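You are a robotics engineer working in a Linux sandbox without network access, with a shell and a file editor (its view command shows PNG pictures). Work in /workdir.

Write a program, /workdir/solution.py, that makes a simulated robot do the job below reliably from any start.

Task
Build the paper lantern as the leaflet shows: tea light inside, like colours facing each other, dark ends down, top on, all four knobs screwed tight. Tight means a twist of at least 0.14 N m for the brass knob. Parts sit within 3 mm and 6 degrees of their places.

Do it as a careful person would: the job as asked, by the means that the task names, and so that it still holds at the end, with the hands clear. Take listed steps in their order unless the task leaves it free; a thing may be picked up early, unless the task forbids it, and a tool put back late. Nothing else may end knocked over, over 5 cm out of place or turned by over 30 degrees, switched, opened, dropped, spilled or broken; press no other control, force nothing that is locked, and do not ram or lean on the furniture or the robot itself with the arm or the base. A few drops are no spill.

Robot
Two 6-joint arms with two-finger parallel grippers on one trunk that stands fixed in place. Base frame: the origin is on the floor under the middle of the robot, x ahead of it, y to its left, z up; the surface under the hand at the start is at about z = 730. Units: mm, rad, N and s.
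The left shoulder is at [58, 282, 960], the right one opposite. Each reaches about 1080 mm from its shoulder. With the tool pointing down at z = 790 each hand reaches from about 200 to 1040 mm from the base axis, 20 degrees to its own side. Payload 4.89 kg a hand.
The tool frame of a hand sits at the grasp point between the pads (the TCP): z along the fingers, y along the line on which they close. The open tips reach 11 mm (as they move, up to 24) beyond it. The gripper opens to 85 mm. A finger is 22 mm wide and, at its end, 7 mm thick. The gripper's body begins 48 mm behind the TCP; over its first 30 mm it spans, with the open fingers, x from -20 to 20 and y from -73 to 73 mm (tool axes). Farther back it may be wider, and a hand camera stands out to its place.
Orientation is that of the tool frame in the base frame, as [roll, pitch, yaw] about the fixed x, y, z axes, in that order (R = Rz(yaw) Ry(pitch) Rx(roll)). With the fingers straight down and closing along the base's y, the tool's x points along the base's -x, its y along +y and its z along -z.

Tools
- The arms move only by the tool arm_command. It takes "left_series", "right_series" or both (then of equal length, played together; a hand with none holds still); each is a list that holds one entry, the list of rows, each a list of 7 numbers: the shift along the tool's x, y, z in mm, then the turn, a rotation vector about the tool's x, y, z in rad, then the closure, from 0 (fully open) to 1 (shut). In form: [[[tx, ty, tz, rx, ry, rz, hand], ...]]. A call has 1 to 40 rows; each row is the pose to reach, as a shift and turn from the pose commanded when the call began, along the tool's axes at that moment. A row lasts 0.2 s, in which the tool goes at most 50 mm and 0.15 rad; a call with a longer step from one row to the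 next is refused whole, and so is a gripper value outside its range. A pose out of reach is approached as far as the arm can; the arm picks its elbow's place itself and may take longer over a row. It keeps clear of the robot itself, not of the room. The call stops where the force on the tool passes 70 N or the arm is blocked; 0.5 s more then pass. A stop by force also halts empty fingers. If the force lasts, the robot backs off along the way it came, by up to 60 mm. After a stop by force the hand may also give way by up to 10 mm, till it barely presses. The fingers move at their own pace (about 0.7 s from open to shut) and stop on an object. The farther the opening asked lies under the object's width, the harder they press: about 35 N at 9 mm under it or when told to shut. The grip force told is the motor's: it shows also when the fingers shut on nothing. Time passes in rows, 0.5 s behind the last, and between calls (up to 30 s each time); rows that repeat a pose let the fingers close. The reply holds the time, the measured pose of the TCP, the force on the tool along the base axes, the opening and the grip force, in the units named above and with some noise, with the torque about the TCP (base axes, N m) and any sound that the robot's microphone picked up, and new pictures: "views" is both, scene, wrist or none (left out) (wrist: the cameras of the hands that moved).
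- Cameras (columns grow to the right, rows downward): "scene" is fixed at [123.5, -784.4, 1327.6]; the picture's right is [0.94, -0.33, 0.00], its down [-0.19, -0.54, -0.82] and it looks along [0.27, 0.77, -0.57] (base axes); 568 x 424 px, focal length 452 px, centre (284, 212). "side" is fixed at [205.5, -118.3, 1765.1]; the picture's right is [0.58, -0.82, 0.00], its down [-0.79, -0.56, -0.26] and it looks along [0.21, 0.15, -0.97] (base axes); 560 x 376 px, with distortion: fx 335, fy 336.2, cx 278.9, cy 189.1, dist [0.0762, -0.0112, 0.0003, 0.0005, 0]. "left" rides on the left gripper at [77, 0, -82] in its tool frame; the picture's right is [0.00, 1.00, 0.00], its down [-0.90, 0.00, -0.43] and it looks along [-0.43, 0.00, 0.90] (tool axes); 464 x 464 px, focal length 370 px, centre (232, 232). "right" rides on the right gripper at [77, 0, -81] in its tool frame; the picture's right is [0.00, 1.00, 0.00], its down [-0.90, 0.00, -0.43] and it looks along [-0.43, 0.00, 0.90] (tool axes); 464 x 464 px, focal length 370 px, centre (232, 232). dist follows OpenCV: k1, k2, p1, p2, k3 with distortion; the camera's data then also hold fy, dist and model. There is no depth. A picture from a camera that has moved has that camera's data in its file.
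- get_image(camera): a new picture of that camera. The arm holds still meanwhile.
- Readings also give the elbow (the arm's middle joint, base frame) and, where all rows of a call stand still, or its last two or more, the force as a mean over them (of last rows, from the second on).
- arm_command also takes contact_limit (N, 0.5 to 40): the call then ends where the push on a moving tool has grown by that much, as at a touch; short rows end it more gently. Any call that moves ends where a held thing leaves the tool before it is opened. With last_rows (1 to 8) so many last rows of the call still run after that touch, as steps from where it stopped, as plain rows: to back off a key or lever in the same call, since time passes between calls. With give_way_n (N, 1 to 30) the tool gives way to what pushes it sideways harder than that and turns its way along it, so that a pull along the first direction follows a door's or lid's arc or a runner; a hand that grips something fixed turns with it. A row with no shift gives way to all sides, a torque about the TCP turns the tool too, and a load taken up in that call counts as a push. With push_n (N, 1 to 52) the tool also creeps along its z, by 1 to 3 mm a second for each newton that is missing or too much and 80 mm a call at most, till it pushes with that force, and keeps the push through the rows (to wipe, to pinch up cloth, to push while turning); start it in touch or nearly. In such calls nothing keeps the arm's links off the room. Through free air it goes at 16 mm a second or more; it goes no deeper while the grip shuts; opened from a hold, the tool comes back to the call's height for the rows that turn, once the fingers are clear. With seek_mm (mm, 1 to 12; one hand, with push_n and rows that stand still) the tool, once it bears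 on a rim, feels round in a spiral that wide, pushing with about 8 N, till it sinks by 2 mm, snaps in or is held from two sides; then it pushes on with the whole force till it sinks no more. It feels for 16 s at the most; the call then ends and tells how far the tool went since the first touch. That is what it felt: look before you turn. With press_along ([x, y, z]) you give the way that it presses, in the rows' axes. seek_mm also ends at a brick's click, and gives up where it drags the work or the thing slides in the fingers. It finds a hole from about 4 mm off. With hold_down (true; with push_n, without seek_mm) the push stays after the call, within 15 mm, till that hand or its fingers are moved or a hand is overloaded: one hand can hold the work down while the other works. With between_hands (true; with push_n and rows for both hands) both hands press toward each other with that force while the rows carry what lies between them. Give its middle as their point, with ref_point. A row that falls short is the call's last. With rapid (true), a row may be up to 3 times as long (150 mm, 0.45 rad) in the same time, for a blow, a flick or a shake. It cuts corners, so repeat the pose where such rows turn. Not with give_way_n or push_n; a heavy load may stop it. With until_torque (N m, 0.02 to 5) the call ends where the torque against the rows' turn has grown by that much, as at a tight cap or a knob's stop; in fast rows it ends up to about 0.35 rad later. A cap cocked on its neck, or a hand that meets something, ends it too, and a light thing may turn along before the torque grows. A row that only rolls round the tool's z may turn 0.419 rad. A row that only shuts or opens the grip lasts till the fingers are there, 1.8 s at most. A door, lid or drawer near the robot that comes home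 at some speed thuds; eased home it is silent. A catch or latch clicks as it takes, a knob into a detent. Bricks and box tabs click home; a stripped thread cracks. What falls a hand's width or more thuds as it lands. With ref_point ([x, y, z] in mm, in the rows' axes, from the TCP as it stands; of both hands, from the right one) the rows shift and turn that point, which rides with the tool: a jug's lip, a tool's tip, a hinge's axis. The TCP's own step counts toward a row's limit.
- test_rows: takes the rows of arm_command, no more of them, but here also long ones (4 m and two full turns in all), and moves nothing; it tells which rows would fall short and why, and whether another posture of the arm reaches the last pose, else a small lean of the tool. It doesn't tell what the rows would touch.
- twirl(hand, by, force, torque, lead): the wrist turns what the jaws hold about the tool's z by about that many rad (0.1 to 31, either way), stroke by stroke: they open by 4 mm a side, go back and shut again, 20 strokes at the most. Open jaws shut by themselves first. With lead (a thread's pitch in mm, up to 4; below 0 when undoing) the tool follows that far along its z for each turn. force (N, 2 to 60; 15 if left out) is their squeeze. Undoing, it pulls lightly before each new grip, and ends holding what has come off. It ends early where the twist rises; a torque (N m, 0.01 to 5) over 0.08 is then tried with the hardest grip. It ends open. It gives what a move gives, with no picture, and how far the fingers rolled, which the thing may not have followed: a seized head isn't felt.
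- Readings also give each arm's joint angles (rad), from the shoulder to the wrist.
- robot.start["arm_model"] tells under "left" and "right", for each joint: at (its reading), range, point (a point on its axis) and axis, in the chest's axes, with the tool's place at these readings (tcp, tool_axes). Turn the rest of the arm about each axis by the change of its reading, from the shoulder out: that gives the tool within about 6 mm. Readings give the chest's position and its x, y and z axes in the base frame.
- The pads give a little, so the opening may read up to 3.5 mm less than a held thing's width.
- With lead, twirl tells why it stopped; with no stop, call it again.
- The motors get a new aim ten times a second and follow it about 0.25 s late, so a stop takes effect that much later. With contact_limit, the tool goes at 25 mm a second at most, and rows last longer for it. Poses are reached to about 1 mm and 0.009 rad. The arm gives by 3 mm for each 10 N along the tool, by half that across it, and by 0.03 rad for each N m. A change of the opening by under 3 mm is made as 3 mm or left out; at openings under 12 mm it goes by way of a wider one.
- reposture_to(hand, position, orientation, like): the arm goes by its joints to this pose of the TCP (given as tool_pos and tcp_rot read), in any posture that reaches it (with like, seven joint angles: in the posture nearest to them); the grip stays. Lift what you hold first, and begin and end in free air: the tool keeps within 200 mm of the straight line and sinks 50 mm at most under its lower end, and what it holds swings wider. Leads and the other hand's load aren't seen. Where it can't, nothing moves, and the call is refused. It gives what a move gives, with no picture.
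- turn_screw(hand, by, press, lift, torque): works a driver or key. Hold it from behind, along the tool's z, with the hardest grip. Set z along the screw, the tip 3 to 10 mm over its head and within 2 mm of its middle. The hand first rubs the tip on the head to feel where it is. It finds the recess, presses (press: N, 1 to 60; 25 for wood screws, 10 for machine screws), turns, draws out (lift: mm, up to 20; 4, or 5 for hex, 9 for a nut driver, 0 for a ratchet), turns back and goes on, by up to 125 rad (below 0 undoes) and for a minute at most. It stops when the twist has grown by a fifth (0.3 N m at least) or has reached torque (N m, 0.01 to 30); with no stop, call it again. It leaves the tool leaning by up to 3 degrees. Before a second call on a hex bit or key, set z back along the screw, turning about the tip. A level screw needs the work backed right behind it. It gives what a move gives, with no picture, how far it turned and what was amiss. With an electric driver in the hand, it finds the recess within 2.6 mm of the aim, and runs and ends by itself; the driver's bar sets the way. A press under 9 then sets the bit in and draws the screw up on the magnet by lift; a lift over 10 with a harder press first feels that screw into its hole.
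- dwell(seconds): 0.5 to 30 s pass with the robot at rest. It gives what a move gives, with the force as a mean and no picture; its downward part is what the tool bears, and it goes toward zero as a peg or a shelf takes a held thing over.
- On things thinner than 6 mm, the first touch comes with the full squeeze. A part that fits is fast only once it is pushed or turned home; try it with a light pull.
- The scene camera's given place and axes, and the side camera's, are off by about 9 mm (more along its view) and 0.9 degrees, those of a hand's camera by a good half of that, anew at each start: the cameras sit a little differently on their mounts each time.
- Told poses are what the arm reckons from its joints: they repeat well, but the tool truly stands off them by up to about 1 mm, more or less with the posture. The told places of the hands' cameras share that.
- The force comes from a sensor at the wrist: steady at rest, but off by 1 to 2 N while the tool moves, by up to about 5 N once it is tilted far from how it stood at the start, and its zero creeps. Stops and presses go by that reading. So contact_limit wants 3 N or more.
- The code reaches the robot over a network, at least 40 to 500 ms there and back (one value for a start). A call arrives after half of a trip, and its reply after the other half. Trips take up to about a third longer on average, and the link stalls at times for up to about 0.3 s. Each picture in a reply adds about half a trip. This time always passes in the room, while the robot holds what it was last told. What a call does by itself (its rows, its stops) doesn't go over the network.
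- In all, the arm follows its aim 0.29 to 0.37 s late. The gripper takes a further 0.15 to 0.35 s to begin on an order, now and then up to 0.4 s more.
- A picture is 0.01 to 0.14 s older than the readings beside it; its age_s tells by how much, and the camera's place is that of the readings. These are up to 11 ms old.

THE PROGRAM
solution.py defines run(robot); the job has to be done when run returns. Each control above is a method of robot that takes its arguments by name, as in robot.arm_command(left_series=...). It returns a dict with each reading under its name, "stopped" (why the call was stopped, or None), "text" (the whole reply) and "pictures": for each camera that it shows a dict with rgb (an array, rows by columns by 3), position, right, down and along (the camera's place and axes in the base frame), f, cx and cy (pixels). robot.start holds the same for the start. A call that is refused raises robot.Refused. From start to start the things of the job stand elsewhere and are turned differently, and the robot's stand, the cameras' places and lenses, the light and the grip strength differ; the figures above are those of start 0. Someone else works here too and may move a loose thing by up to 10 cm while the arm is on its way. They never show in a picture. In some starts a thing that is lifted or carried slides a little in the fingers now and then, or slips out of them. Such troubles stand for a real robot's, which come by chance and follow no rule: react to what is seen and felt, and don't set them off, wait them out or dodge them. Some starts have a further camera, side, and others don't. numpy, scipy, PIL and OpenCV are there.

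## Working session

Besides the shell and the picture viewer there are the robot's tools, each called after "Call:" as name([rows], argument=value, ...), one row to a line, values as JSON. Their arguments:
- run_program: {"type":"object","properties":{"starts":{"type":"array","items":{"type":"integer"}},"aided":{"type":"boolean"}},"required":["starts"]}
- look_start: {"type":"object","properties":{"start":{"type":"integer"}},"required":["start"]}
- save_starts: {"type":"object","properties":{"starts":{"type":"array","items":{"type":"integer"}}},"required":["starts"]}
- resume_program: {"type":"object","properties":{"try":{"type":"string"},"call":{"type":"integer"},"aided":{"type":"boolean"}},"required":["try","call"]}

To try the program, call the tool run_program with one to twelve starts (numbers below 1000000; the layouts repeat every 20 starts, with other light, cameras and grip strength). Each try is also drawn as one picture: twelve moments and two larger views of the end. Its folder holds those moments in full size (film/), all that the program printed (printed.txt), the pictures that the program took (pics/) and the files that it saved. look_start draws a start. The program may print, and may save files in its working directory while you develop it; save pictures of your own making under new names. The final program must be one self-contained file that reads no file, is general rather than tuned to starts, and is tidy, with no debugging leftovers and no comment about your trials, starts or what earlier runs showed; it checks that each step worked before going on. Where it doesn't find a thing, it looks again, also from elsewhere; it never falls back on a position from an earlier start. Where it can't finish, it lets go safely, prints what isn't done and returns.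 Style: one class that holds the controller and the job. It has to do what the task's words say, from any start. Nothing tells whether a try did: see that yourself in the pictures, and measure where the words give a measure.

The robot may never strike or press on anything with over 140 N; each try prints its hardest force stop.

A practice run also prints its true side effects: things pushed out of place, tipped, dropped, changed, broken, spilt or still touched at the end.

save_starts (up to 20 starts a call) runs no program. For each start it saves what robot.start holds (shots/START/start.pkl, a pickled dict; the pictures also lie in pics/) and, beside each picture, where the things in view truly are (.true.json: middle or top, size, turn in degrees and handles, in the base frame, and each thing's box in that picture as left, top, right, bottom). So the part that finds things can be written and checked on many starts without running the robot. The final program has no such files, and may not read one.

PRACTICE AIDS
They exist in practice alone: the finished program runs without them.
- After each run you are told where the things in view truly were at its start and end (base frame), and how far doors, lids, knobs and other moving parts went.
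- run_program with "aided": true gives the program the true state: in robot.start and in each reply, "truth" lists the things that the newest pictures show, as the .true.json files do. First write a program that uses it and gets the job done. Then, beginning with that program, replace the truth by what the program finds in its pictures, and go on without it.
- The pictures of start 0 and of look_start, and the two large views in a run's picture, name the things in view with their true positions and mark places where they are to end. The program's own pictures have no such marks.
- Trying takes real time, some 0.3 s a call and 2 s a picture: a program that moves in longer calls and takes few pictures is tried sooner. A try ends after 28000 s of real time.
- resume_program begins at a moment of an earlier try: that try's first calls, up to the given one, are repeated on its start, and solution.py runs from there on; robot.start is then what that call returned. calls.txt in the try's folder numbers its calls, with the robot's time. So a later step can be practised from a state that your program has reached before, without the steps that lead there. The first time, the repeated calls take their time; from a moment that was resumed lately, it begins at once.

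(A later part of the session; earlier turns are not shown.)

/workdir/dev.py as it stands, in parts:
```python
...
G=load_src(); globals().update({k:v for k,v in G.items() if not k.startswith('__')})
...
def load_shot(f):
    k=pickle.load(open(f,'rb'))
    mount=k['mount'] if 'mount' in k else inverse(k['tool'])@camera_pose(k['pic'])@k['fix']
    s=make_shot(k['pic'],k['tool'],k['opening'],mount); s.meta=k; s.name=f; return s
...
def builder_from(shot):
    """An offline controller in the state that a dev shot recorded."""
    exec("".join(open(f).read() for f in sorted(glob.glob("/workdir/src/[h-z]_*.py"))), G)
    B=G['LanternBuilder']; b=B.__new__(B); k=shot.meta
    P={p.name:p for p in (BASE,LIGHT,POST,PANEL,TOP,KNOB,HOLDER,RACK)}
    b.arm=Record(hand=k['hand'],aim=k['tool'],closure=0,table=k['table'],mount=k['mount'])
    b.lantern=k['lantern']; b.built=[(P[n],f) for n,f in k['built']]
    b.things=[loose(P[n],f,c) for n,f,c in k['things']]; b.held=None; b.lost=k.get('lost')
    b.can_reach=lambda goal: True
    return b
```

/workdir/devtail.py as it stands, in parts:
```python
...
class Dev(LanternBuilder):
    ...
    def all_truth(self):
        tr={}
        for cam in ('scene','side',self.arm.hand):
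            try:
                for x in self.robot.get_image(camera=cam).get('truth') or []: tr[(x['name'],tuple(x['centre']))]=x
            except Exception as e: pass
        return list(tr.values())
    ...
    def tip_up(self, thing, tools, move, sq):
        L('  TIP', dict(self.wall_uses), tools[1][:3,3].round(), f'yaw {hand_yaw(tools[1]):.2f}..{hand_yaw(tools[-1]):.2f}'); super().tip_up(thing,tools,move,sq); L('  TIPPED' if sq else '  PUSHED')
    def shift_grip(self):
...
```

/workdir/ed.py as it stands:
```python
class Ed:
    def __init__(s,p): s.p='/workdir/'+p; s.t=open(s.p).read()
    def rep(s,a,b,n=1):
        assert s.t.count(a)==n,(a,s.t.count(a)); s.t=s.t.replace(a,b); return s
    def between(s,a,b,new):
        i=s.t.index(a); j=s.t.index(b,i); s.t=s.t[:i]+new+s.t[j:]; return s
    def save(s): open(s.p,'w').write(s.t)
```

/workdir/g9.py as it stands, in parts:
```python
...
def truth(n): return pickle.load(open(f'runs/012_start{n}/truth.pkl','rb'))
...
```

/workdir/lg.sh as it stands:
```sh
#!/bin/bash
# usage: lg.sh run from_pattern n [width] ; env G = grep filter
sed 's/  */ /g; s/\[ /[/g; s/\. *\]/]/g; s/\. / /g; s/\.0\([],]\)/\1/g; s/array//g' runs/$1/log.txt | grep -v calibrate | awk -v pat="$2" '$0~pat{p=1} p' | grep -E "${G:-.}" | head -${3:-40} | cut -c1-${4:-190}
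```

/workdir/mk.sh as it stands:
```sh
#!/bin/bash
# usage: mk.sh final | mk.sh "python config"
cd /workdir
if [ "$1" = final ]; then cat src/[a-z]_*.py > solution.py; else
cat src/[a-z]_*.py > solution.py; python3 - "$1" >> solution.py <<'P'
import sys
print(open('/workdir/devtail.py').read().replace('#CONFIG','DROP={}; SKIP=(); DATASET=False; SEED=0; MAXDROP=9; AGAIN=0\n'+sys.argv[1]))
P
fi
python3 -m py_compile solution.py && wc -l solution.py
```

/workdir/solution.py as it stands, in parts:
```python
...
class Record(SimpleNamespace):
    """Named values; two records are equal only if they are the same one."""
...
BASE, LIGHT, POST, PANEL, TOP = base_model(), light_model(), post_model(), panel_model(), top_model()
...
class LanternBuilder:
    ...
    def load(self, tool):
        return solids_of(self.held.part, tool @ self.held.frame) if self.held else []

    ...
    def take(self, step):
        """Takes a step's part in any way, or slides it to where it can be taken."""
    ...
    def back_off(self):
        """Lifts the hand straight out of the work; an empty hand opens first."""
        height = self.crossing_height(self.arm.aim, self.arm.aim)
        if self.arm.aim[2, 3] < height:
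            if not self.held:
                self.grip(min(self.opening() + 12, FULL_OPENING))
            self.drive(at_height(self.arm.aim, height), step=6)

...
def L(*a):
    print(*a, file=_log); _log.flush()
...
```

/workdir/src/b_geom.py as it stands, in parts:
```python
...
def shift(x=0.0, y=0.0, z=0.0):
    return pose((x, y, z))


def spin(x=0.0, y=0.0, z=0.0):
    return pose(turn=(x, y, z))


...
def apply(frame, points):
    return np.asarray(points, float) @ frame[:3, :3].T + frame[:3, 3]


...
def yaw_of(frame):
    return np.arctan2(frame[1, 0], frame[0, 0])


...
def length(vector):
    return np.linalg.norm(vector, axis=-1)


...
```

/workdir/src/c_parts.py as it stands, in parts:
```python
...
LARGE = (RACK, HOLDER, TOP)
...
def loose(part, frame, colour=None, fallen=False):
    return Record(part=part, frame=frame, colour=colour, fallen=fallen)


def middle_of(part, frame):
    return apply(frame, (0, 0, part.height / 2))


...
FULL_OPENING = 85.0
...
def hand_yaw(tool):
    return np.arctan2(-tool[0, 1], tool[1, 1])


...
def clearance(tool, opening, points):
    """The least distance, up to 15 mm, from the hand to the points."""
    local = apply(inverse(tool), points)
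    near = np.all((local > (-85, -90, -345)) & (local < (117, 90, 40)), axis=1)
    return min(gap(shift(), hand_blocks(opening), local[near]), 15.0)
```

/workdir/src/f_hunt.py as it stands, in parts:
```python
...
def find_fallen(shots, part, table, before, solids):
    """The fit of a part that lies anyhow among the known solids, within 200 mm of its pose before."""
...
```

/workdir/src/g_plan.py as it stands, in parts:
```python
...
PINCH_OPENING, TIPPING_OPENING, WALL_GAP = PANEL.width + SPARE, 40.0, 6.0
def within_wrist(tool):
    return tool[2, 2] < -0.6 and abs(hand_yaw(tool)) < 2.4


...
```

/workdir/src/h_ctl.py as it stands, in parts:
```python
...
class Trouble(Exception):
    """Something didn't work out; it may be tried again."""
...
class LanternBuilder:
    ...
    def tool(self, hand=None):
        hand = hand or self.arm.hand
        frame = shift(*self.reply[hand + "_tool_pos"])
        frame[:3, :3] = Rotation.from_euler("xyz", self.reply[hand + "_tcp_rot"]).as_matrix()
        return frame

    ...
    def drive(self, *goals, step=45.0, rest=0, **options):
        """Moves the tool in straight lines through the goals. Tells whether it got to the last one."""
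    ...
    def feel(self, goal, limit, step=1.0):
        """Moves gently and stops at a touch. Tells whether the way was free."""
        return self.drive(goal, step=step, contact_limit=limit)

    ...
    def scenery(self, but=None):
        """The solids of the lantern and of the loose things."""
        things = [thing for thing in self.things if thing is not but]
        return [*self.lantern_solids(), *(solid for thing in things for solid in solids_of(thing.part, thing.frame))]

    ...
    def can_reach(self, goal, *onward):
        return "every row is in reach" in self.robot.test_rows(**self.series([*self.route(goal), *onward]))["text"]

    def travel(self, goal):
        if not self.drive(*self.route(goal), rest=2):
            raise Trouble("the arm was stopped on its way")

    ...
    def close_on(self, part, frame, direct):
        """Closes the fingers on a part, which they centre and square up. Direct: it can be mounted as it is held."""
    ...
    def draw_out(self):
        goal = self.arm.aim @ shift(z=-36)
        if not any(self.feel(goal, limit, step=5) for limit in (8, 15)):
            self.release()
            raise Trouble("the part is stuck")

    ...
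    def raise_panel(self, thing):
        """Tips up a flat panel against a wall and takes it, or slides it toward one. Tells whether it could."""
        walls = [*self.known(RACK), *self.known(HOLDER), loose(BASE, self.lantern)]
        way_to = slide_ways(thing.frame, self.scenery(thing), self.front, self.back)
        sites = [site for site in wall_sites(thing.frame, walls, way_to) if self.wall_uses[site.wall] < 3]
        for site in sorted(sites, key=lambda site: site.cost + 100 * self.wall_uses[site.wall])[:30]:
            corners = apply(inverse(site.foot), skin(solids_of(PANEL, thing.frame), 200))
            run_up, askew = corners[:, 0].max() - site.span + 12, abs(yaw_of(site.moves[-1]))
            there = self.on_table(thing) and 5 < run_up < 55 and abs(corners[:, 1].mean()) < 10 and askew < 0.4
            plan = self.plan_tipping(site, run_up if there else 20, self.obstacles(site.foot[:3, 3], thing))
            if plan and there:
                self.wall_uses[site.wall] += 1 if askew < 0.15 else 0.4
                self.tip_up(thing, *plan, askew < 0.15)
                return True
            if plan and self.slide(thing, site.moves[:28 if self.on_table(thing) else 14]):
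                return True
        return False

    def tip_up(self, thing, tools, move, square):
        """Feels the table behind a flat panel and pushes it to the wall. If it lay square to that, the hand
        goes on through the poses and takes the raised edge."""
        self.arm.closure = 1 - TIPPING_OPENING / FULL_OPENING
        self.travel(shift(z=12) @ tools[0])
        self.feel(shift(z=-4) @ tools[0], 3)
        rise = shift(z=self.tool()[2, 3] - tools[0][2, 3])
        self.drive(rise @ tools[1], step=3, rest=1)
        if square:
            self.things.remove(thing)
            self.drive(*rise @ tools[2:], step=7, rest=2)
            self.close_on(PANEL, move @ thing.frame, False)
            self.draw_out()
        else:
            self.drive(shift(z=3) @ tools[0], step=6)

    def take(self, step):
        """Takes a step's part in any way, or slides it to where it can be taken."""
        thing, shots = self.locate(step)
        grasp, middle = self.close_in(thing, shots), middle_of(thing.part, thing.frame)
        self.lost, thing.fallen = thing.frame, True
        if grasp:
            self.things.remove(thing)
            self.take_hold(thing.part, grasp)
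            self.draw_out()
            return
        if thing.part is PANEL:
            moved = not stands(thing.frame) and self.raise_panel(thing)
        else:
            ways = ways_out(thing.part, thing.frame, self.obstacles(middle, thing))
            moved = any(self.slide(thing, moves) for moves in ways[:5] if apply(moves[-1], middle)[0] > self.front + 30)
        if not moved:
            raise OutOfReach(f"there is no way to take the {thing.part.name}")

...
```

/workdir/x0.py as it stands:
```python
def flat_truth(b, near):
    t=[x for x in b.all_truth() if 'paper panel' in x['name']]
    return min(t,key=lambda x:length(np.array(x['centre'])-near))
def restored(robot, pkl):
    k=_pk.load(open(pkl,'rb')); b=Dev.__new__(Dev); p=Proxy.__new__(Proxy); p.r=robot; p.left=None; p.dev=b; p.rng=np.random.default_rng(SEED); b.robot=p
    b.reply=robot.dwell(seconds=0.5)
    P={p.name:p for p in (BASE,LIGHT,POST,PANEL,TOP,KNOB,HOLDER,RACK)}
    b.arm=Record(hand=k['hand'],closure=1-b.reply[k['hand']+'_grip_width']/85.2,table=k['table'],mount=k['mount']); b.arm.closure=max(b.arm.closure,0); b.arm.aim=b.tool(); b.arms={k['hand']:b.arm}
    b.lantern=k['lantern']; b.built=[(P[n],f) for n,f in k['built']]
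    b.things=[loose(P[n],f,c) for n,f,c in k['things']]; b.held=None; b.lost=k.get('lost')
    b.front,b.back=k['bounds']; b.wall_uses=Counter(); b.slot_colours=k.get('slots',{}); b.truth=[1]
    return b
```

```bash
cd /workdir && awk '$2>676 && $2<680' runs/037_start10/calls.txt; cat > x4.py <<'E'
def run(robot):
    t=robot.start['t']
    pkl={346:'037_start9/s043',677:'037_start10/s069',410:'037_start13/s051',579:'037_start14/s056'}
    key=min(pkl,key=lambda k:abs(k-t)); b=restored(robot,f'/workdir/runs/{pkl[key]}.pkl')
    k=_pk.load(open(f'/workdir/runs/{pkl[key]}.pkl','rb')); L(k['step'], b.lost[:3,3])
    step=Record(hand='left',part=PANEL,colour=k['step'][1])
    r0=[t.frame for t in b.things if t.part in LARGE]
    for _ in range(ROUNDS):
        try: b.take(step)
        except Trouble as t: L('TROUBLE',t); b.back_off()
        if b.held: L('HELD'); break
    L([(t.part.name,(t.frame-f)[:2,3].round()) for t,f in zip([t for t in b.things if t.part in LARGE],r0)])
E
./mk.sh "ROUNDS=6" && cat x0.py x4.py >> solution.py
```

```text
325 677.2 s arm_command
326 677.6 s test_rows
2051 solution.py
```

Call:
resume_program(try="037_start13", call=219, aided=true)

```text
start 13: the program ran to its end; ended at 579 s after 115 calls; force stops 0; side effects: none; picture: runs/038_start13/film.png
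truly, at the start (base frame, mm): lantern base middle [573.0, 49.0, 802.0], turned -97.0 degrees; battery tea light middle [587.0, -180.0, 756.0], turned -90.0 degrees; grooved post middle [652.0, -105.0, 793.0], turned -90.0 degrees; grooved post middle [652.0, -155.0, 793.0], turned -90.0 degrees; grooved post middle [652.0, -205.0, 793.0], turned -90.0 degrees; grooved post middle [652.0, -255.0, 793.0], turned -90.0 degrees; orange paper panel middle [527.0, 300.0, 790.0], turned -94.0 degrees; pink paper panel middle [572.0, 297.0, 790.0], turned -94.0 degrees; orange paper panel middle [616.0, 294.0, 790.0], turned -94.0 degrees; pink paper panel middle [661.0, 291.0, 790.0], turned -94.0 degrees; lantern top middle [756.0, 102.0, 753.0], turned -92.0 degrees; brass knob middle [525.0, -105.0, 749.0], turned -90.0 degrees; brass knob middle [442.0, -265.0, 741.0], turned 167.0 degrees; brass knob middle [456.0, -180.0, 741.0], turned -62.0 degrees; brass knob middle [562.0, -243.0, 749.0], turned -172.0 degrees; panel holder middle [594.0, 296.0, 748.0], turned -94.0 degrees
truly, at the end (base frame, mm): lantern base middle [573.0, 49.0, 802.0], turned -97.0 degrees; battery tea light middle [587.0, -180.0, 756.0], turned -90.0 degrees; grooved post middle [630.0, 92.0, 802.0], turned 174.0 degrees; grooved post middle [617.0, -7.0, 802.0], turned -7.0 degrees; grooved post middle [530.0, 105.0, 802.0], turned -97.0 degrees; grooved post middle [518.0, 6.0, 802.0], turned -98.0 degrees; orange paper panel middle [527.0, 300.0, 790.0], turned -94.0 degrees; pink paper panel middle [572.0, 297.0, 790.0], turned -94.0 degrees; orange paper panel middle [632.0, 153.0, 743.0], turned 177.0 degrees; pink paper panel middle [661.0, 291.0, 790.0], turned -94.0 degrees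; lantern top middle [756.0, 102.0, 753.0], turned -92.0 degrees; brass knob middle [525.0, -105.0, 749.0], turned -90.0 degrees; brass knob middle [442.0, -265.0, 741.0], turned 167.0 degrees; brass knob middle [456.0, -180.0, 741.0], turned -62.0 degrees; brass knob middle [562.0, -243.0, 749.0], turned -172.0 degrees; post holder middle [590.0, -180.0, 749.0], turned -90.0 degrees
```

Call:
resume_program(try="037_start9", call=177, aided=true)

```text
start 9: the program ran to its end; ended at 521 s after 130 calls; force stops 0; side effects: none; picture: runs/039_start9/film.png
truly, at the start (base frame, mm): lantern base middle [422.0, 15.0, 802.0], turned -101.0 degrees; battery tea light middle [437.0, -230.0, 756.0], turned -90.0 degrees; grooved post middle [502.0, -155.0, 793.0], turned -90.0 degrees; grooved post middle [502.0, -205.0, 793.0], turned -90.0 degrees; grooved post middle [502.0, -255.0, 793.0], turned -90.0 degrees; grooved post middle [502.0, -305.0, 793.0], turned -90.0 degrees; orange paper panel middle [373.0, 228.0, 790.0], turned -81.0 degrees; pink paper panel middle [418.0, 235.0, 790.0], turned -81.0 degrees; orange paper panel middle [462.0, 242.0, 790.0], turned -81.0 degrees; pink paper panel middle [507.0, 249.0, 790.0], turned -81.0 degrees; lantern top middle [589.0, 68.0, 753.0], turned -90.0 degrees; brass knob middle [375.0, -155.0, 749.0], turned -90.0 degrees; brass knob middle [586.0, -224.0, 741.0], turned -22.0 degrees; brass knob middle [534.0, -314.0, 749.0], turned -90.0 degrees; brass knob middle [287.0, -215.0, 741.0], turned -20.0 degrees; post holder middle [440.0, -230.0, 749.0], turned -90.0 degrees
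truly, at the end (base frame, mm): lantern base middle [422.0, 15.0, 802.0], turned -101.0 degrees; battery tea light middle [437.0, -230.0, 756.0], turned -90.0 degrees; grooved post middle [481.0, 54.0, 802.0], turned 169.0 degrees; grooved post middle [462.0, -44.0, 802.0], turned 169.0 degrees; grooved post middle [383.0, 74.0, 802.0], turned 169.0 degrees; grooved post middle [363.0, -24.0, 802.0], turned -101.0 degrees; orange paper panel middle [480.0, 130.0, 750.0], turned -17.0 degrees; pink paper panel middle [418.0, 235.0, 790.0], turned -81.0 degrees; orange paper panel middle [462.0, 242.0, 790.0], turned -81.0 degrees; pink paper panel middle [507.0, 249.0, 790.0], turned -81.0 degrees; lantern top middle [589.0, 68.0, 753.0], turned -90.0 degrees; brass knob middle [375.0, -155.0, 749.0], turned -90.0 degrees; brass knob middle [586.0, -224.0, 741.0], turned -22.0 degrees; brass knob middle [534.0, -314.0, 749.0], turned -90.0 degrees; brass knob middle [287.0, -215.0, 741.0], turned -20.0 degrees; panel holder middle [440.0, 238.0, 748.0], turned -81.0 degrees
```

```bash
cd /workdir; for r in $(ls runs | tail -2); do echo == $r; G='HUNT|SLIDE|TIP|moved|TROUBLE|HELD|rack' ./lg.sh $r . 30 170; done
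```

```text
== 038_start13
 HUNT s3 sup 0.92 n 578 m 3.9 [633 154 743] axis [-0.05 -0.97 0.23] ny 0.97 TRUE [632, 153, 743] t77 y177.0
TROUBLE there is no way to take the panel
 HUNT s7 sup 0.89 n 559 m 3.8 [633 154 742] axis [-0.05 -0.97 0.23] ny 0.97 TRUE [632, 153, 743] t77 y177.0
TROUBLE there is no way to take the panel
 HUNT s11 sup 0.94 n 587 m 3.9 [633 154 743] axis [-0.05 -0.97 0.23] ny 0.97 TRUE [632, 153, 743] t77 y177.0
TROUBLE there is no way to take the panel
 HUNT s15 sup 0.89 n 553 m 3.8 [633 154 743] axis [-0.05 -0.97 0.22] ny 0.98 TRUE [632, 153, 743] t77 y177.0
TROUBLE there is no way to take the panel
 HUNT s19 sup 0.85 n 534 m 3.8 [632 154 743] axis [-0.05 -0.97 0.22] ny 0.97 TRUE [632, 153, 743] t77 y177.0
TROUBLE there is no way to take the panel
 HUNT s23 sup 0.92 n 572 m 3.9 [633 154 743] axis [-0.05 -0.97 0.23] ny 0.97 TRUE [632, 153, 743] t77 y177.0
TROUBLE there is no way to take the panel
[('post holder', ([1., 0])), ('top', ([0., 1])), ('panel rack', ([1., 0]))]
== 039_start9
 HUNT s3 sup 0.91 n 595 m 3.8 [481 130 749] axis [0.32 0.92 0.25] ny 0.96 TRUE [480, 130, 750] t75 y-17.0
TROUBLE there is no way to take the panel
 HUNT s7 sup 0.88 n 458 m 3.4 [480 130 750] axis [0.32 0.91 0.25] ny 0.96 TRUE [480, 130, 750] t75 y-17.0
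TROUBLE there is no way to take the panel
 HUNT s11 sup 0.82 n 432 m 3.3 [481 130 749] axis [0.32 0.92 0.25] ny 0.96 TRUE [480, 130, 750] t75 y-17.0
TROUBLE there is no way to take the panel
 HUNT s15 sup 0.85 n 442 m 3.4 [481 130 749] axis [0.32 0.91 0.25] ny 0.96 TRUE [480, 130, 750] t75 y-17.0
TROUBLE there is no way to take the panel
 HUNT s19 sup 0.86 n 445 m 3.4 [480 130 750] axis [0.32 0.91 0.25] ny 0.96 TRUE [480, 130, 750] t75 y-17.0
TROUBLE there is no way to take the panel
 HUNT s23 sup 0.84 n 437 m 3.3 [481 130 749] axis [0.32 0.91 0.25] ny 0.96 TRUE [480, 130, 750] t75 y-17.0
TROUBLE there is no way to take the panel
[('post holder', ([0., 0])), ('top', ([1., -0])), ('panel rack', ([-0., 1]))]
```

```bash
cd /workdir && python3 - <<'E'
from ed import Ed
e=Ed('dev.py')
e.rep("    b.can_reach=lambda goal: True\n","    b.can_reach=lambda *goal: True; b.front,b.back=k.get('bounds',(250,900)); b.wall_uses=Counter(); b.slot_colours=k.get('slots',{})\n").save()
E
sed -n '/def plan_tipping/,/return None/p' src/h_ctl.py; ls runs/038_start13 | head -50 | tr '\n' ' '; grep -c . runs/038_start13/calls.txt; tail -22 runs/038_start13/calls.txt | tr '\n' ';'; head -30 runs/038_start13/log.txt | cut -c1-150
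```

```text
    def plan_tipping(self, site, run_up, points):
        """The tool poses that tip up a panel at a site and the panel's move, if the hand has room and reach."""
        for side, turn in product((-1, 1), (0, np.pi)):
            tools, move = tipping(site.span, side)
            tools = site.foot @ np.array([shift(run_up) @ tools[0], *tools]) @ spin(z=turn)
            if (tools[0][0, 3] > self.front - 5
                    and all(within_wrist(tool) and clearance(tool, TIPPING_OPENING, points) > 4 for tool in tools[::2])
                    and self.can_reach(shift(z=12) @ tools[0], *tools[::2])):
                return tools, site.foot @ move @ shift(-WALL_GAP) @ inverse(site.foot) @ site.moves[-1]
        return None
calls.txt film film.png log.txt pics printed.txt s000.pkl s001.pkl s002.pkl s003.pkl s004.pkl s005.pkl s006.pkl s007.pkl s008.pkl s009.pkl s010.pkl s011.pkl s012.pkl s013.pkl s014.pkl s015.pkl s016.pkl s017.pkl s018.pkl s019.pkl s020.pkl s021.pkl s022.pkl s023.pkl solution.py 334
313 551.0 s get_image;314 551.2 s get_image;315 551.4 s get_image;316 552.8 s test_rows;317 555.6 s arm_command;318 555.7 s get_image;319 555.9 s test_rows;320 560.7 s arm_command;321 560.8 s get_image;322 561.1 s test_rows;323 561.2 s test_rows;324 561.4 s test_rows;325 561.5 s test_rows;326 561.7 s test_rows;327 565.7 s arm_command;328 565.8 s get_image;329 566.0 s test_rows;330 570.0 s arm_command;331 570.1 s get_image;332 578.8 s get_image;333 579.0 s get_image;334 579.3 s get_image;('panel', 'orange') [634.56 156.53 895.17]
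  HUNT s3 sup 0.92 n 578 m 3.9 [633. 154. 743.] axis [-0.05 -0.97  0.23] ny 0.97 TRUE [632.0, 153.0, 743.0] t77 y177.0
TROUBLE there is no way to take the panel
  HUNT s7 sup 0.89 n 559 m 3.8 [633. 154. 742.] axis [-0.05 -0.97  0.23] ny 0.97 TRUE [632.0, 153.0, 743.0] t77 y177.0
TROUBLE there is no way to take the panel
  HUNT s11 sup 0.94 n 587 m 3.9 [633. 154. 743.] axis [-0.05 -0.97  0.23] ny 0.97 TRUE [632.0, 153.0, 743.0] t77 y177.0
TROUBLE there is no way to take the panel
  HUNT s15 sup 0.89 n 553 m 3.8 [633. 154. 743.] axis [-0.05 -0.97  0.22] ny 0.98 TRUE [632.0, 153.0, 743.0] t77 y177.0
TROUBLE there is no way to take the panel
  HUNT s19 sup 0.85 n 534 m 3.8 [632. 154. 743.] axis [-0.05 -0.97  0.22] ny 0.97 TRUE [632.0, 153.0, 743.0] t77 y177.0
TROUBLE there is no way to take the panel
  HUNT s23 sup 0.92 n 572 m 3.9 [633. 154. 743.] axis [-0.05 -0.97  0.23] ny 0.97 TRUE [632.0, 153.0, 743.0] t77 y177.0
TROUBLE there is no way to take the panel
[('post holder', array([1., 0.])), ('top', array([0., 1.])), ('panel rack', array([1., 0.]))]
```

```bash
cd /workdir && cat > k2.py <<'E'
from dev import *
s=load_shot('runs/038_start13/s004.pkl'); b=builder_from(s); globals().update({k:v for k,v in G.items() if k in('Trouble',)})
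thing=loose(PANEL,b.lost,'orange',True)
print([(t.part.name,t.frame[:3,3].round()) for t in b.things], b.front,b.back, b.arm.table)
b.slide=lambda t,m: print('slide',len(m)) or True
t=time.time(); print(b.raise_panel(thing), time.time()-t)
E
python3 k2.py; diff old6/g_plan.py src/g_plan.py
```

```text
[('panel', array([527., 301., 737.])), ('panel', array([572., 298., 737.])), ('panel', array([662., 292., 737.])), ('knob', array([ 441., -266.,  729.])), ('knob', array([ 455., -181.,  729.])), ('knob', array([ 525., -105.,  737.])), ('knob', array([ 562., -242.,  737.])), ('tea light', array([ 587., -180.,  737.])), ('post holder', array([ 591., -180.,  729.])), ('top', array([756., 103., 729.])), ('panel rack', array([594., 296., 729.]))] 397.47361538267603 845.8854316217133 729.1469450281694
False 0.9883859157562256
86c86
<             found.append(Record(tool=tool, opening=opening, cost=cost))
---
>             found.append(Record(tool=tool, opening=opening, cost=cost + (heel[2, 3] + max(rises)) / 3))
104,105c104,105
<     angles, pushes = np.arcsin(heights / span), PUSH0 + np.interp(heights, (0, 12, 36), (0, FEED1 * 12, FEED1 * 12 + FEED2 * 24))
<     poses = [hand(angle, push, -half, YAW0 if z < 12 else 0.07, np.clip((z - ROLL0) / 60, 0, 0.33), first)
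---
>     angles, pushes = np.arcsin(heights / span), np.interp(heights, (0, 12, 36), (2.5, 7.3, 12.1))
>     poses = [hand(angle, push, -half, 0.07, min(z / 60, 0.33), first)
115,117d114
< 
< 
< PUSH0, FEED1, FEED2, YAW0, ROLL0 = 2.5, 0.4, 0.2, 0.07, 0.0
```

```bash
cd /workdir && python3 - <<'E'
from ed import Ed
e=Ed('src/h_ctl.py')
e.rep('''            tools = site.foot @ np.array([shift(run_up) @ tools[0], *tools]) @ spin(z=turn)
            if (tools[0][0, 3] > self.front - 5
                    and all(within_wrist(tool) and clearance(tool, TIPPING_OPENING, points) > 4 for tool in tools[::2])
                    and self.can_reach(shift(z=12) @ tools[0], *tools[::2])):
''','''            on_top, behind = shift(run_up - 32, 0, PANEL.width) @ tools[0], shift(run_up) @ tools[0]
            tools = site.foot @ np.array([on_top, behind, *tools]) @ spin(z=turn)
            if (all(within_wrist(tool) and clearance(tool, TIPPING_OPENING, points) > 4 for tool in tools[1::2])
                    and self.can_reach(shift(z=12) @ tools[0], *tools[1::2])):
''')
e.between('    def tip_up(','    def take(','''    def tip_up(self, thing, tools, move, square):
        """Feels how high a flat panel lies and pushes it to the wall, over the table's edge if need be. If it lay
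        square to the wall, the hand goes on through the poses and takes the raised edge."""
        self.arm.closure = 1 - TIPPING_OPENING / FULL_OPENING
        self.travel(shift(z=12) @ tools[0])
        self.feel(shift(z=-4) @ tools[0], 3)
        on_top, behind, at_wall, *tools = shift(z=self.tool()[2, 3] - tools[0][2, 3]) @ tools
        self.drive(shift(z=5) @ on_top, shift(z=7) @ behind, step=6)
        self.feel(behind, 3)
        while not self.feel(at_wall, 12, step=3) and length((self.tool() - at_wall)[:2, 3]) > 9:
            if self.tool()[2, 3] > on_top[2, 3]:
                raise Trouble("the way to the wall is blocked")
            at_wall = shift(z=0.8) @ at_wall
            self.drive(shift(z=0.8) @ self.arm.aim)
        if square:
            self.things.remove(thing)
            self.drive(*tools, step=7, rest=2)
            self.close_on(PANEL, move @ thing.frame, False)
            self.draw_out()
        else:
            self.drive(shift(z=3) @ behind, step=6)

''')
e.rep("key=lambda site: site.cost + 100 * self.wall_uses[site.wall])[:30]:","key=lambda site: site.cost + 100 * self.wall_uses[site.wall]):")
e.save()
e=Ed('devtail.py'); e.rep("tools[1][:3,3].round(), f'yaw {hand_yaw(tools[1])","tools[2][:3,3].round(), f'yaw {hand_yaw(tools[1])").save()
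E
cat > k2.py <<'E'
from dev import *
for f in ('038_start13/s004','039_start9/s004','037_start10/s073','037_start14/s060'):
    s=load_shot(f'runs/{f}.pkl'); b=builder_from(s)
    fr=b.lost if f<'038' and 0 else b.lost
    if f.startswith('037'):
        ss=[load_shot(f'runs/{f[:-3]}{int(f[-3:])-k:03d}.pkl') for k in (1,2,3,4)]
        fr=find_fallen(ss,PANEL,b.arm.table,ss[0].meta['lost'],b.scenery()).frame
    thing=loose(PANEL,fr,'orange',True); b.arm.aim=s.tool
    b.travel=lambda g: print('  travel',g[:3,3].round(),g[:3,2].round(2),round(hand_yaw(g),2),round(85*(1-b.arm.closure))); b.feel=lambda *a,**k:0; b.drive=lambda *a,**k:0; b.tool=lambda: s.tool
    b.reply={'left_contact_force':[0,0,0]}
    sl=b.slide; n=[0]
    def slide(t,m):
        r=sl(t,m); n[0]+=1
        if r or n[0]<4: print('  slide',r,len(m),middle_of(PANEL,fr).round(),'->',middle_of(PANEL,b.lost).round() if r else '', apply(m[-1],middle_of(PANEL,fr)).round(),round(yaw_of(m[-1]),2))
        return r
    b.slide=slide
    t=time.time(); print(f,b.raise_panel(thing), n, round(time.time()-t,1))
E
python3 k2.py
```

```text
  travel [634. 179. 784.] [ 0. -0. -1.] -1.57 0
  slide True 14 [633. 154. 743.] -> [593. 174. 743.] [578. 174. 743.] -0.0
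038_start13/s004 True [1] 1.8
  travel [481. 130. 795.] [ 0. -0. -1.] -1.57 50
  slide True 14 [481. 130. 749.] -> [466. 130. 749.] [441. 130. 749.] -1.31
039_start9/s004 True [1] 1.7
  travel [550. 280. 781.] [ 0.  0. -1.] 1.31 76
  slide True 14 [544. 257. 754.] -> [519. 302. 754.] [519. 302. 754.] -0.0
037_start10/s073 True [1] 2.5
  travel [456. 224. 786.] [-0.  0. -1.] 1.83 0
  slide True 14 [461. 191. 744.] -> [396. 201. 744.] [396. 201. 744.] 0.0
037_start14/s060 True [1] 2.0
```

```bash
cd /workdir && python3 - <<'E'
from ed import Ed
e=Ed('devtail.py')
e.rep("        for cam in ('scene','side',self.arm.hand):\n","        return self.truth if isinstance(self.truth[0],dict) else []\n        for cam in ('scene','side',self.arm.hand):\n").save()
E
./mk.sh "ROUNDS=5" && cat x0.py x4.py >> solution.py
```

```text
2058 solution.py
```

Call:
resume_program(try="037_start13", call=219, aided=true)

```text
start 13: the program ran to its end; ended at 658 s after 118 calls; force stops 0; side effects: none; picture: runs/040_start13/film.png
truly, at the start (base frame, mm): lantern base middle [573.0, 49.0, 802.0], turned -97.0 degrees; battery tea light middle [587.0, -180.0, 756.0], turned -90.0 degrees; grooved post middle [652.0, -105.0, 793.0], turned -90.0 degrees; grooved post middle [652.0, -155.0, 793.0], turned -90.0 degrees; grooved post middle [652.0, -205.0, 793.0], turned -90.0 degrees; grooved post middle [652.0, -255.0, 793.0], turned -90.0 degrees; orange paper panel middle [527.0, 300.0, 790.0], turned -94.0 degrees; pink paper panel middle [572.0, 297.0, 790.0], turned -94.0 degrees; orange paper panel middle [616.0, 294.0, 790.0], turned -94.0 degrees; pink paper panel middle [661.0, 291.0, 790.0], turned -94.0 degrees; lantern top middle [756.0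, 102.0, 753.0], turned -92.0 degrees; brass knob middle [525.0, -105.0, 749.0], turned -90.0 degrees; brass knob middle [442.0, -265.0, 741.0], turned 167.0 degrees; brass knob middle [456.0, -180.0, 741.0], turned -62.0 degrees; brass knob middle [562.0, -243.0, 749.0], turned -172.0 degrees; panel holder middle [594.0, 296.0, 748.0], turned -94.0 degrees
truly, at the end (base frame, mm): lantern base middle [573.0, 49.0, 802.0], turned -97.0 degrees; battery tea light middle [587.0, -180.0, 756.0], turned -90.0 degrees; grooved post middle [629.0, 92.0, 802.0], turned 176.0 degrees; grooved post middle [616.0, -7.0, 802.0], turned -7.0 degrees; grooved post middle [530.0, 105.0, 802.0], turned -97.0 degrees; grooved post middle [518.0, 6.0, 802.0], turned -98.0 degrees; orange paper panel middle [527.0, 300.0, 790.0], turned -94.0 degrees; pink paper panel middle [572.0, 297.0, 790.0], turned -94.0 degrees; orange paper panel middle [604.0, 157.0, 743.0], turned -178.0 degrees; pink paper panel middle [661.0, 291.0, 790.0], turned -94.0 degrees; lantern top middle [756.0, 102.0, 753.0], turned -92.0 degrees; brass knob middle [525.0, -105.0, 749.0], turned -90.0 degrees; brass knob middle [442.0, -265.0, 741.0], turned 167.0 degrees; brass knob middle [456.0, -180.0, 741.0], turned -62.0 degrees; brass knob middle [562.0, -243.0, 749.0], turned -172.0 degrees; panel holder middle [594.0, 296.0, 748.0], turned -94.0 degrees
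```

Call:
resume_program(try="037_start9", call=177, aided=true)

```text
start 9: the program ran to its end; ended at 625 s after 274 calls; force stops 0; side effects: none; picture: runs/041_start9/film.png
truly, at the start (base frame, mm): lantern base middle [422.0, 15.0, 802.0], turned -101.0 degrees; battery tea light middle [437.0, -230.0, 756.0], turned -90.0 degrees; grooved post middle [502.0, -155.0, 793.0], turned -90.0 degrees; grooved post middle [502.0, -205.0, 793.0], turned -90.0 degrees; grooved post middle [502.0, -255.0, 793.0], turned -90.0 degrees; grooved post middle [502.0, -305.0, 793.0], turned -90.0 degrees; orange paper panel middle [373.0, 228.0, 790.0], turned -81.0 degrees; pink paper panel middle [418.0, 235.0, 790.0], turned -81.0 degrees; orange paper panel middle [462.0, 242.0, 790.0], turned -81.0 degrees; pink paper panel middle [507.0, 249.0, 790.0], turned -81.0 degrees; lantern top middle [589.0, 68.0, 753.0], turned -90.0 degrees; brass knob middle [375.0, -155.0, 749.0], turned -90.0 degrees; brass knob middle [586.0, -224.0, 741.0], turned -22.0 degrees; brass knob middle [534.0, -314.0, 749.0], turned -90.0 degrees; brass knob middle [287.0, -215.0, 741.0], turned -20.0 degrees; post holder middle [440.0, -230.0, 749.0], turned -90.0 degrees
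truly, at the end (base frame, mm): lantern base middle [422.0, 15.0, 802.0], turned -101.0 degrees; battery tea light middle [437.0, -230.0, 756.0], turned -90.0 degrees; grooved post middle [481.0, 54.0, 802.0], turned 169.0 degrees; grooved post middle [462.0, -44.0, 802.0], turned 169.0 degrees; grooved post middle [383.0, 74.0, 802.0], turned 169.0 degrees; grooved post middle [363.0, -24.0, 802.0], turned -101.0 degrees; orange paper panel middle [481.0, 137.0, 749.0], turned -27.0 degrees; pink paper panel middle [424.0, 247.0, 790.0], turned -79.0 degrees; orange paper panel middle [468.0, 256.0, 790.0], turned -79.0 degrees; pink paper panel middle [512.0, 265.0, 790.0], turned -79.0 degrees; lantern top middle [589.0, 68.0, 753.0], turned -90.0 degrees; brass knob middle [375.0, -155.0, 749.0], turned -90.0 degrees; brass knob middle [586.0, -224.0, 741.0], turned -22.0 degrees; brass knob middle [534.0, -314.0, 749.0], turned -90.0 degrees; brass knob middle [287.0, -215.0, 741.0], turned -20.0 degrees; panel holder middle [446.0, 252.0, 748.0], turned -79.0 degrees
```

```bash
cd /workdir; for r in $(ls runs | tail -2); do echo == $r; G='HUNT|SLIDE|TIP|moved|TROUBLE|HELD|rack' ./lg.sh $r . 30 170; done
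```

```text
== 040_start13
 HUNT s3 sup 0.92 n 579 m 3.9 [633 154 743] axis [-0.05 -0.97 0.23] ny 0.97 TRUE [632, 153, 743] t77 y177.0
 SLIDE True 14 [633 154 743] -> [593 174 743] w 0 of [578 174 743] turn 0.00 cpu 12
 HUNT s7 sup 0.92 n 601 m 4.0 [613 153 743] axis [-0.06 -0.97 0.24] ny 0.97 TRUE [613, 153, 744] t76 y176.0
 SLIDE True 14 [613 153 743] -> [568 173 743] w 0 of [563 178 743] turn -0.00 cpu 23
 HUNT s11 sup 0.85 n 554 m 3.8 [609 154 743] axis [-0.05 -0.97 0.23] ny 0.97 TRUE [608, 154, 744] t77 y177.0
 SLIDE True 14 [609 154 743] -> [569 174 743] w 0 of [559 179 743] turn -0.00 cpu 34
 HUNT s15 sup 0.83 n 547 m 3.7 [608 155 743] axis [-0.03 -0.97 0.22] ny 0.97 TRUE [607, 154, 743] t77 y178.0
 SLIDE True 14 [608 155 743] -> [568 175 743] w 0 of [558 175 743] turn 0.00 cpu 46
 HUNT s19 sup 0.86 n 562 m 3.8 [608 156 743] axis [-0.01 -0.98 0.22] ny 0.98 TRUE [607, 155, 743] t77 y179.0
 SLIDE True 14 [608 156 743] -> [553 176 743] w 0 of [553 176 743] turn 0.00 cpu 57
[('post holder', ([1., 0])), ('top', ([1., 1])), ('panel rack', ([1., 0]))]
== 041_start9
 moved ('post holder', ([0.2, 7.1]), -0.1)
 HUNT s3 sup 0.90 n 577 m 3.8 [481 131 749] axis [0.32 0.92 0.25] ny 0.96 TRUE [480, 130, 750] t75 y-17.0
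 SLIDE False 14 [481 131 749] -> [481 131 749] w 85 of [441 131 749] turn -1.31 cpu 13
 SLIDE False 14 [481 131 749] -> [481 131 749] w 85 of [441 131 749] turn -1.31 cpu 14
 SLIDE False 14 [481 131 749] -> [481 131 749] w 85 of [441 131 749] turn -1.31 cpu 15
 SLIDE False 14 [481 131 749] -> [481 131 749] w 85 of [441 131 749] turn -1.31 cpu 17
 SLIDE False 14 [481 131 749] -> [481 131 749] w 85 of [441 131 749] turn -1.31 cpu 18
 SLIDE False 14 [481 131 749] -> [481 131 749] w 85 of [441 131 749] turn -1.31 cpu 19
 SLIDE False 14 [481 131 749] -> [481 131 749] w 85 of [441 131 749] turn -1.31 cpu 21
 SLIDE False 14 [481 131 749] -> [481 131 749] w 85 of [441 131 749] turn -1.31 cpu 23
 SLIDE False 14 [481 131 749] -> [481 131 749] w 85 of [441 131 749] turn -1.31 cpu 24
 SLIDE False 14 [481 131 749] -> [481 131 749] w 85 of [441 131 749] turn -1.31 cpu 25
TROUBLE there is no way to take the panel
 HUNT s7 sup 0.86 n 453 m 3.4 [480 130 750] axis [0.32 0.91 0.25] ny 0.96 TRUE [480, 130, 750] t75 y-17.0
 SLIDE True 14 [480 130 750] -> [465 130 750] w 49 of [440 130 750] turn -1.31 cpu 44
 moved ('panel rack', ([7.2, 9.6]), 2.2)
 HUNT s11 sup 0.90 n 514 m 3.6 [487 137 749] axis [0.4 0.88 0.24] ny 0.96 TRUE [487, 138, 750] t76 y-22.0
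 SLIDE True 14 [487 137 749] -> [472 132 749] w 50 of [447 127 749] turn -1.31 cpu 62
 HUNT s15 sup 0.86 n 491 m 3.6 [482 137 750] axis [0.43 0.87 0.23] ny 0.96 TRUE [482, 137, 750] t77 y-24.0
 SLIDE True 14 [482 137 750] -> [437 132 750] w 50 of [437 132 750] turn -1.05 cpu 80
 moved ('panel rack', ([-0.2, 3.3]), 0.3)
 HUNT s19 sup 0.86 n 499 m 3.9 [481 138 749] axis [0.48 0.85 0.21] ny 0.96 TRUE [481, 138, 749] t78 y-27.0
TROUBLE the fingers didn't close on the panel
[('post holder', ([0., 7])), ('top', ([0., -0])), ('panel rack', ([5., 14]))]
```

```bash
cd /workdir && for d in $(ls runs | tail -62); do echo $d $(stat -c %y runs/$d/solution.py | cut -c12-19) $(stat -c %y runs/$d/calls.txt | cut -c12-19) $(tail -1 runs/$d/calls.txt | cut -d' ' -f1,2) $(grep -c get_image runs/$d/calls.txt); done | column -c 200; nproc; uptime
```

```text
2
 17:34:52 up 11:40,  0 users,  load average: 0.09, 0.19, 0.18bash: column: command not found
```

```bash
cd /workdir && for d in $(ls runs | tail -75); do echo $d $(stat -c %y runs/$d/calls.txt | cut -c12-19) $(tail -1 runs/$d/calls.txt | cut -d' ' -f1,2) $(grep -c get_image runs/$d/calls.txt); done | sed 's/_start/_/' | paste - - -
```

```text
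012_4 00:00:00 60 109.2 29	012_5 00:00:00 60 114.8 29	012_6 00:00:00 60 110.6 29
012_7 00:00:00 60 119.5 29	012_8 00:00:00 60 119.7 29	013_24 00:00:00 31 47.8 15
013_45 00:00:00 29 51.8 13	014_21 00:00:00 119 189.5 39	014_22 00:00:00 53 71.6 17
015_21 00:00:00 504 1056.5 94	015_22 00:00:00 281 518.8 64	016_21 00:00:00 340 1383.4 74
016_22 00:00:00 402 671.2 103	016_23 00:00:00 536 1029.8 57	016_25 00:00:00 429 1432.8 93
016_27 00:00:00 118 210.0 25	016_28 00:00:00 187 367.7 37	017_22 00:00:00 411 926.8 74
017_23 00:00:00 499 1659.8 104	017_27 00:00:00 285 534.5 55	017_28 00:00:00 374 970.1 84
017_29 00:00:00 339 1432.5 74	017_30 00:00:00 350 1471.3 74	017_31 00:00:00 366 1486.2 78
017_32 00:00:00 259 480.8 66	017_33 00:00:00 360 1411.0 75	017_34 00:00:00 548 1857.5 79
017_35 00:00:00 338 680.7 85	017_36 00:00:00 347 1407.3 75	018_35 00:00:00 3 5.7 1
019_35 00:00:00 37 46.7 12	020_24 00:00:00 769 1355.0 166	020_29 00:00:00 750 1867.1 171
021_0 00:00:00 668 1157.2 162	021_1 00:00:00 620 1153.0 166	021_2 00:00:00 541 907.7 131
021_3 00:00:00 549 1126.8 124	021_5 00:00:00 582 1001.3 153	021_6 00:00:00 595 900.7 144
021_7 00:00:00 608 1279.4 136	021_8 00:00:00 597 1109.9 167	022_1 00:00:00 77 144.1 20
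023_1 00:00:00 134 262.7 35	024_1 00:00:00 146 255.5 49	025_1 00:00:00 100 189.0 23
026_1 00:00:00 119 212.0 32	027_1 00:00:00 78 151.0 19	028_1 00:00:00 128 257.6 34
029_1 00:00:00 132 253.0 35	030_1 00:00:00 127 249.1 36	031_1 00:00:00 145 249.1 47
032_1 00:00:00 119 221.8 37	033_10 00:00:00 244 457.3 61	033_11 00:00:00 278 350.9 73
033_12 00:00:00 254 417.1 65	033_14 00:00:00 276 488.2 73	033_15 00:00:00 255 496.4 64
033_16 00:00:00 263 432.6 68	033_17 00:00:00 252 426.7 64	033_18 00:00:00 257 445.3 68
034_10 00:00:00 528 994.7 138	034_11 00:00:00 390 701.8 92	034_13 00:00:00 811 1258.9 187
034_9 00:00:00 3177 4927.2 788	035_9 00:00:00 654 1102.6 169	036_9 00:00:00 730 1190.2 214
037_10 00:00:00 1404 2858.7 367	037_13 00:00:00 2130 4078.8 508	037_14 00:00:00 1298 2939.6 323
037_15 00:00:00 414 957.7 101	037_9 00:00:00 1015 1338.0 185	038_13 00:00:00 334 579.3 94
039_9 00:00:00 307 521.2 83	040_13 00:00:00 337 657.7 72	041_9 00:00:00 451 624.6 62
```

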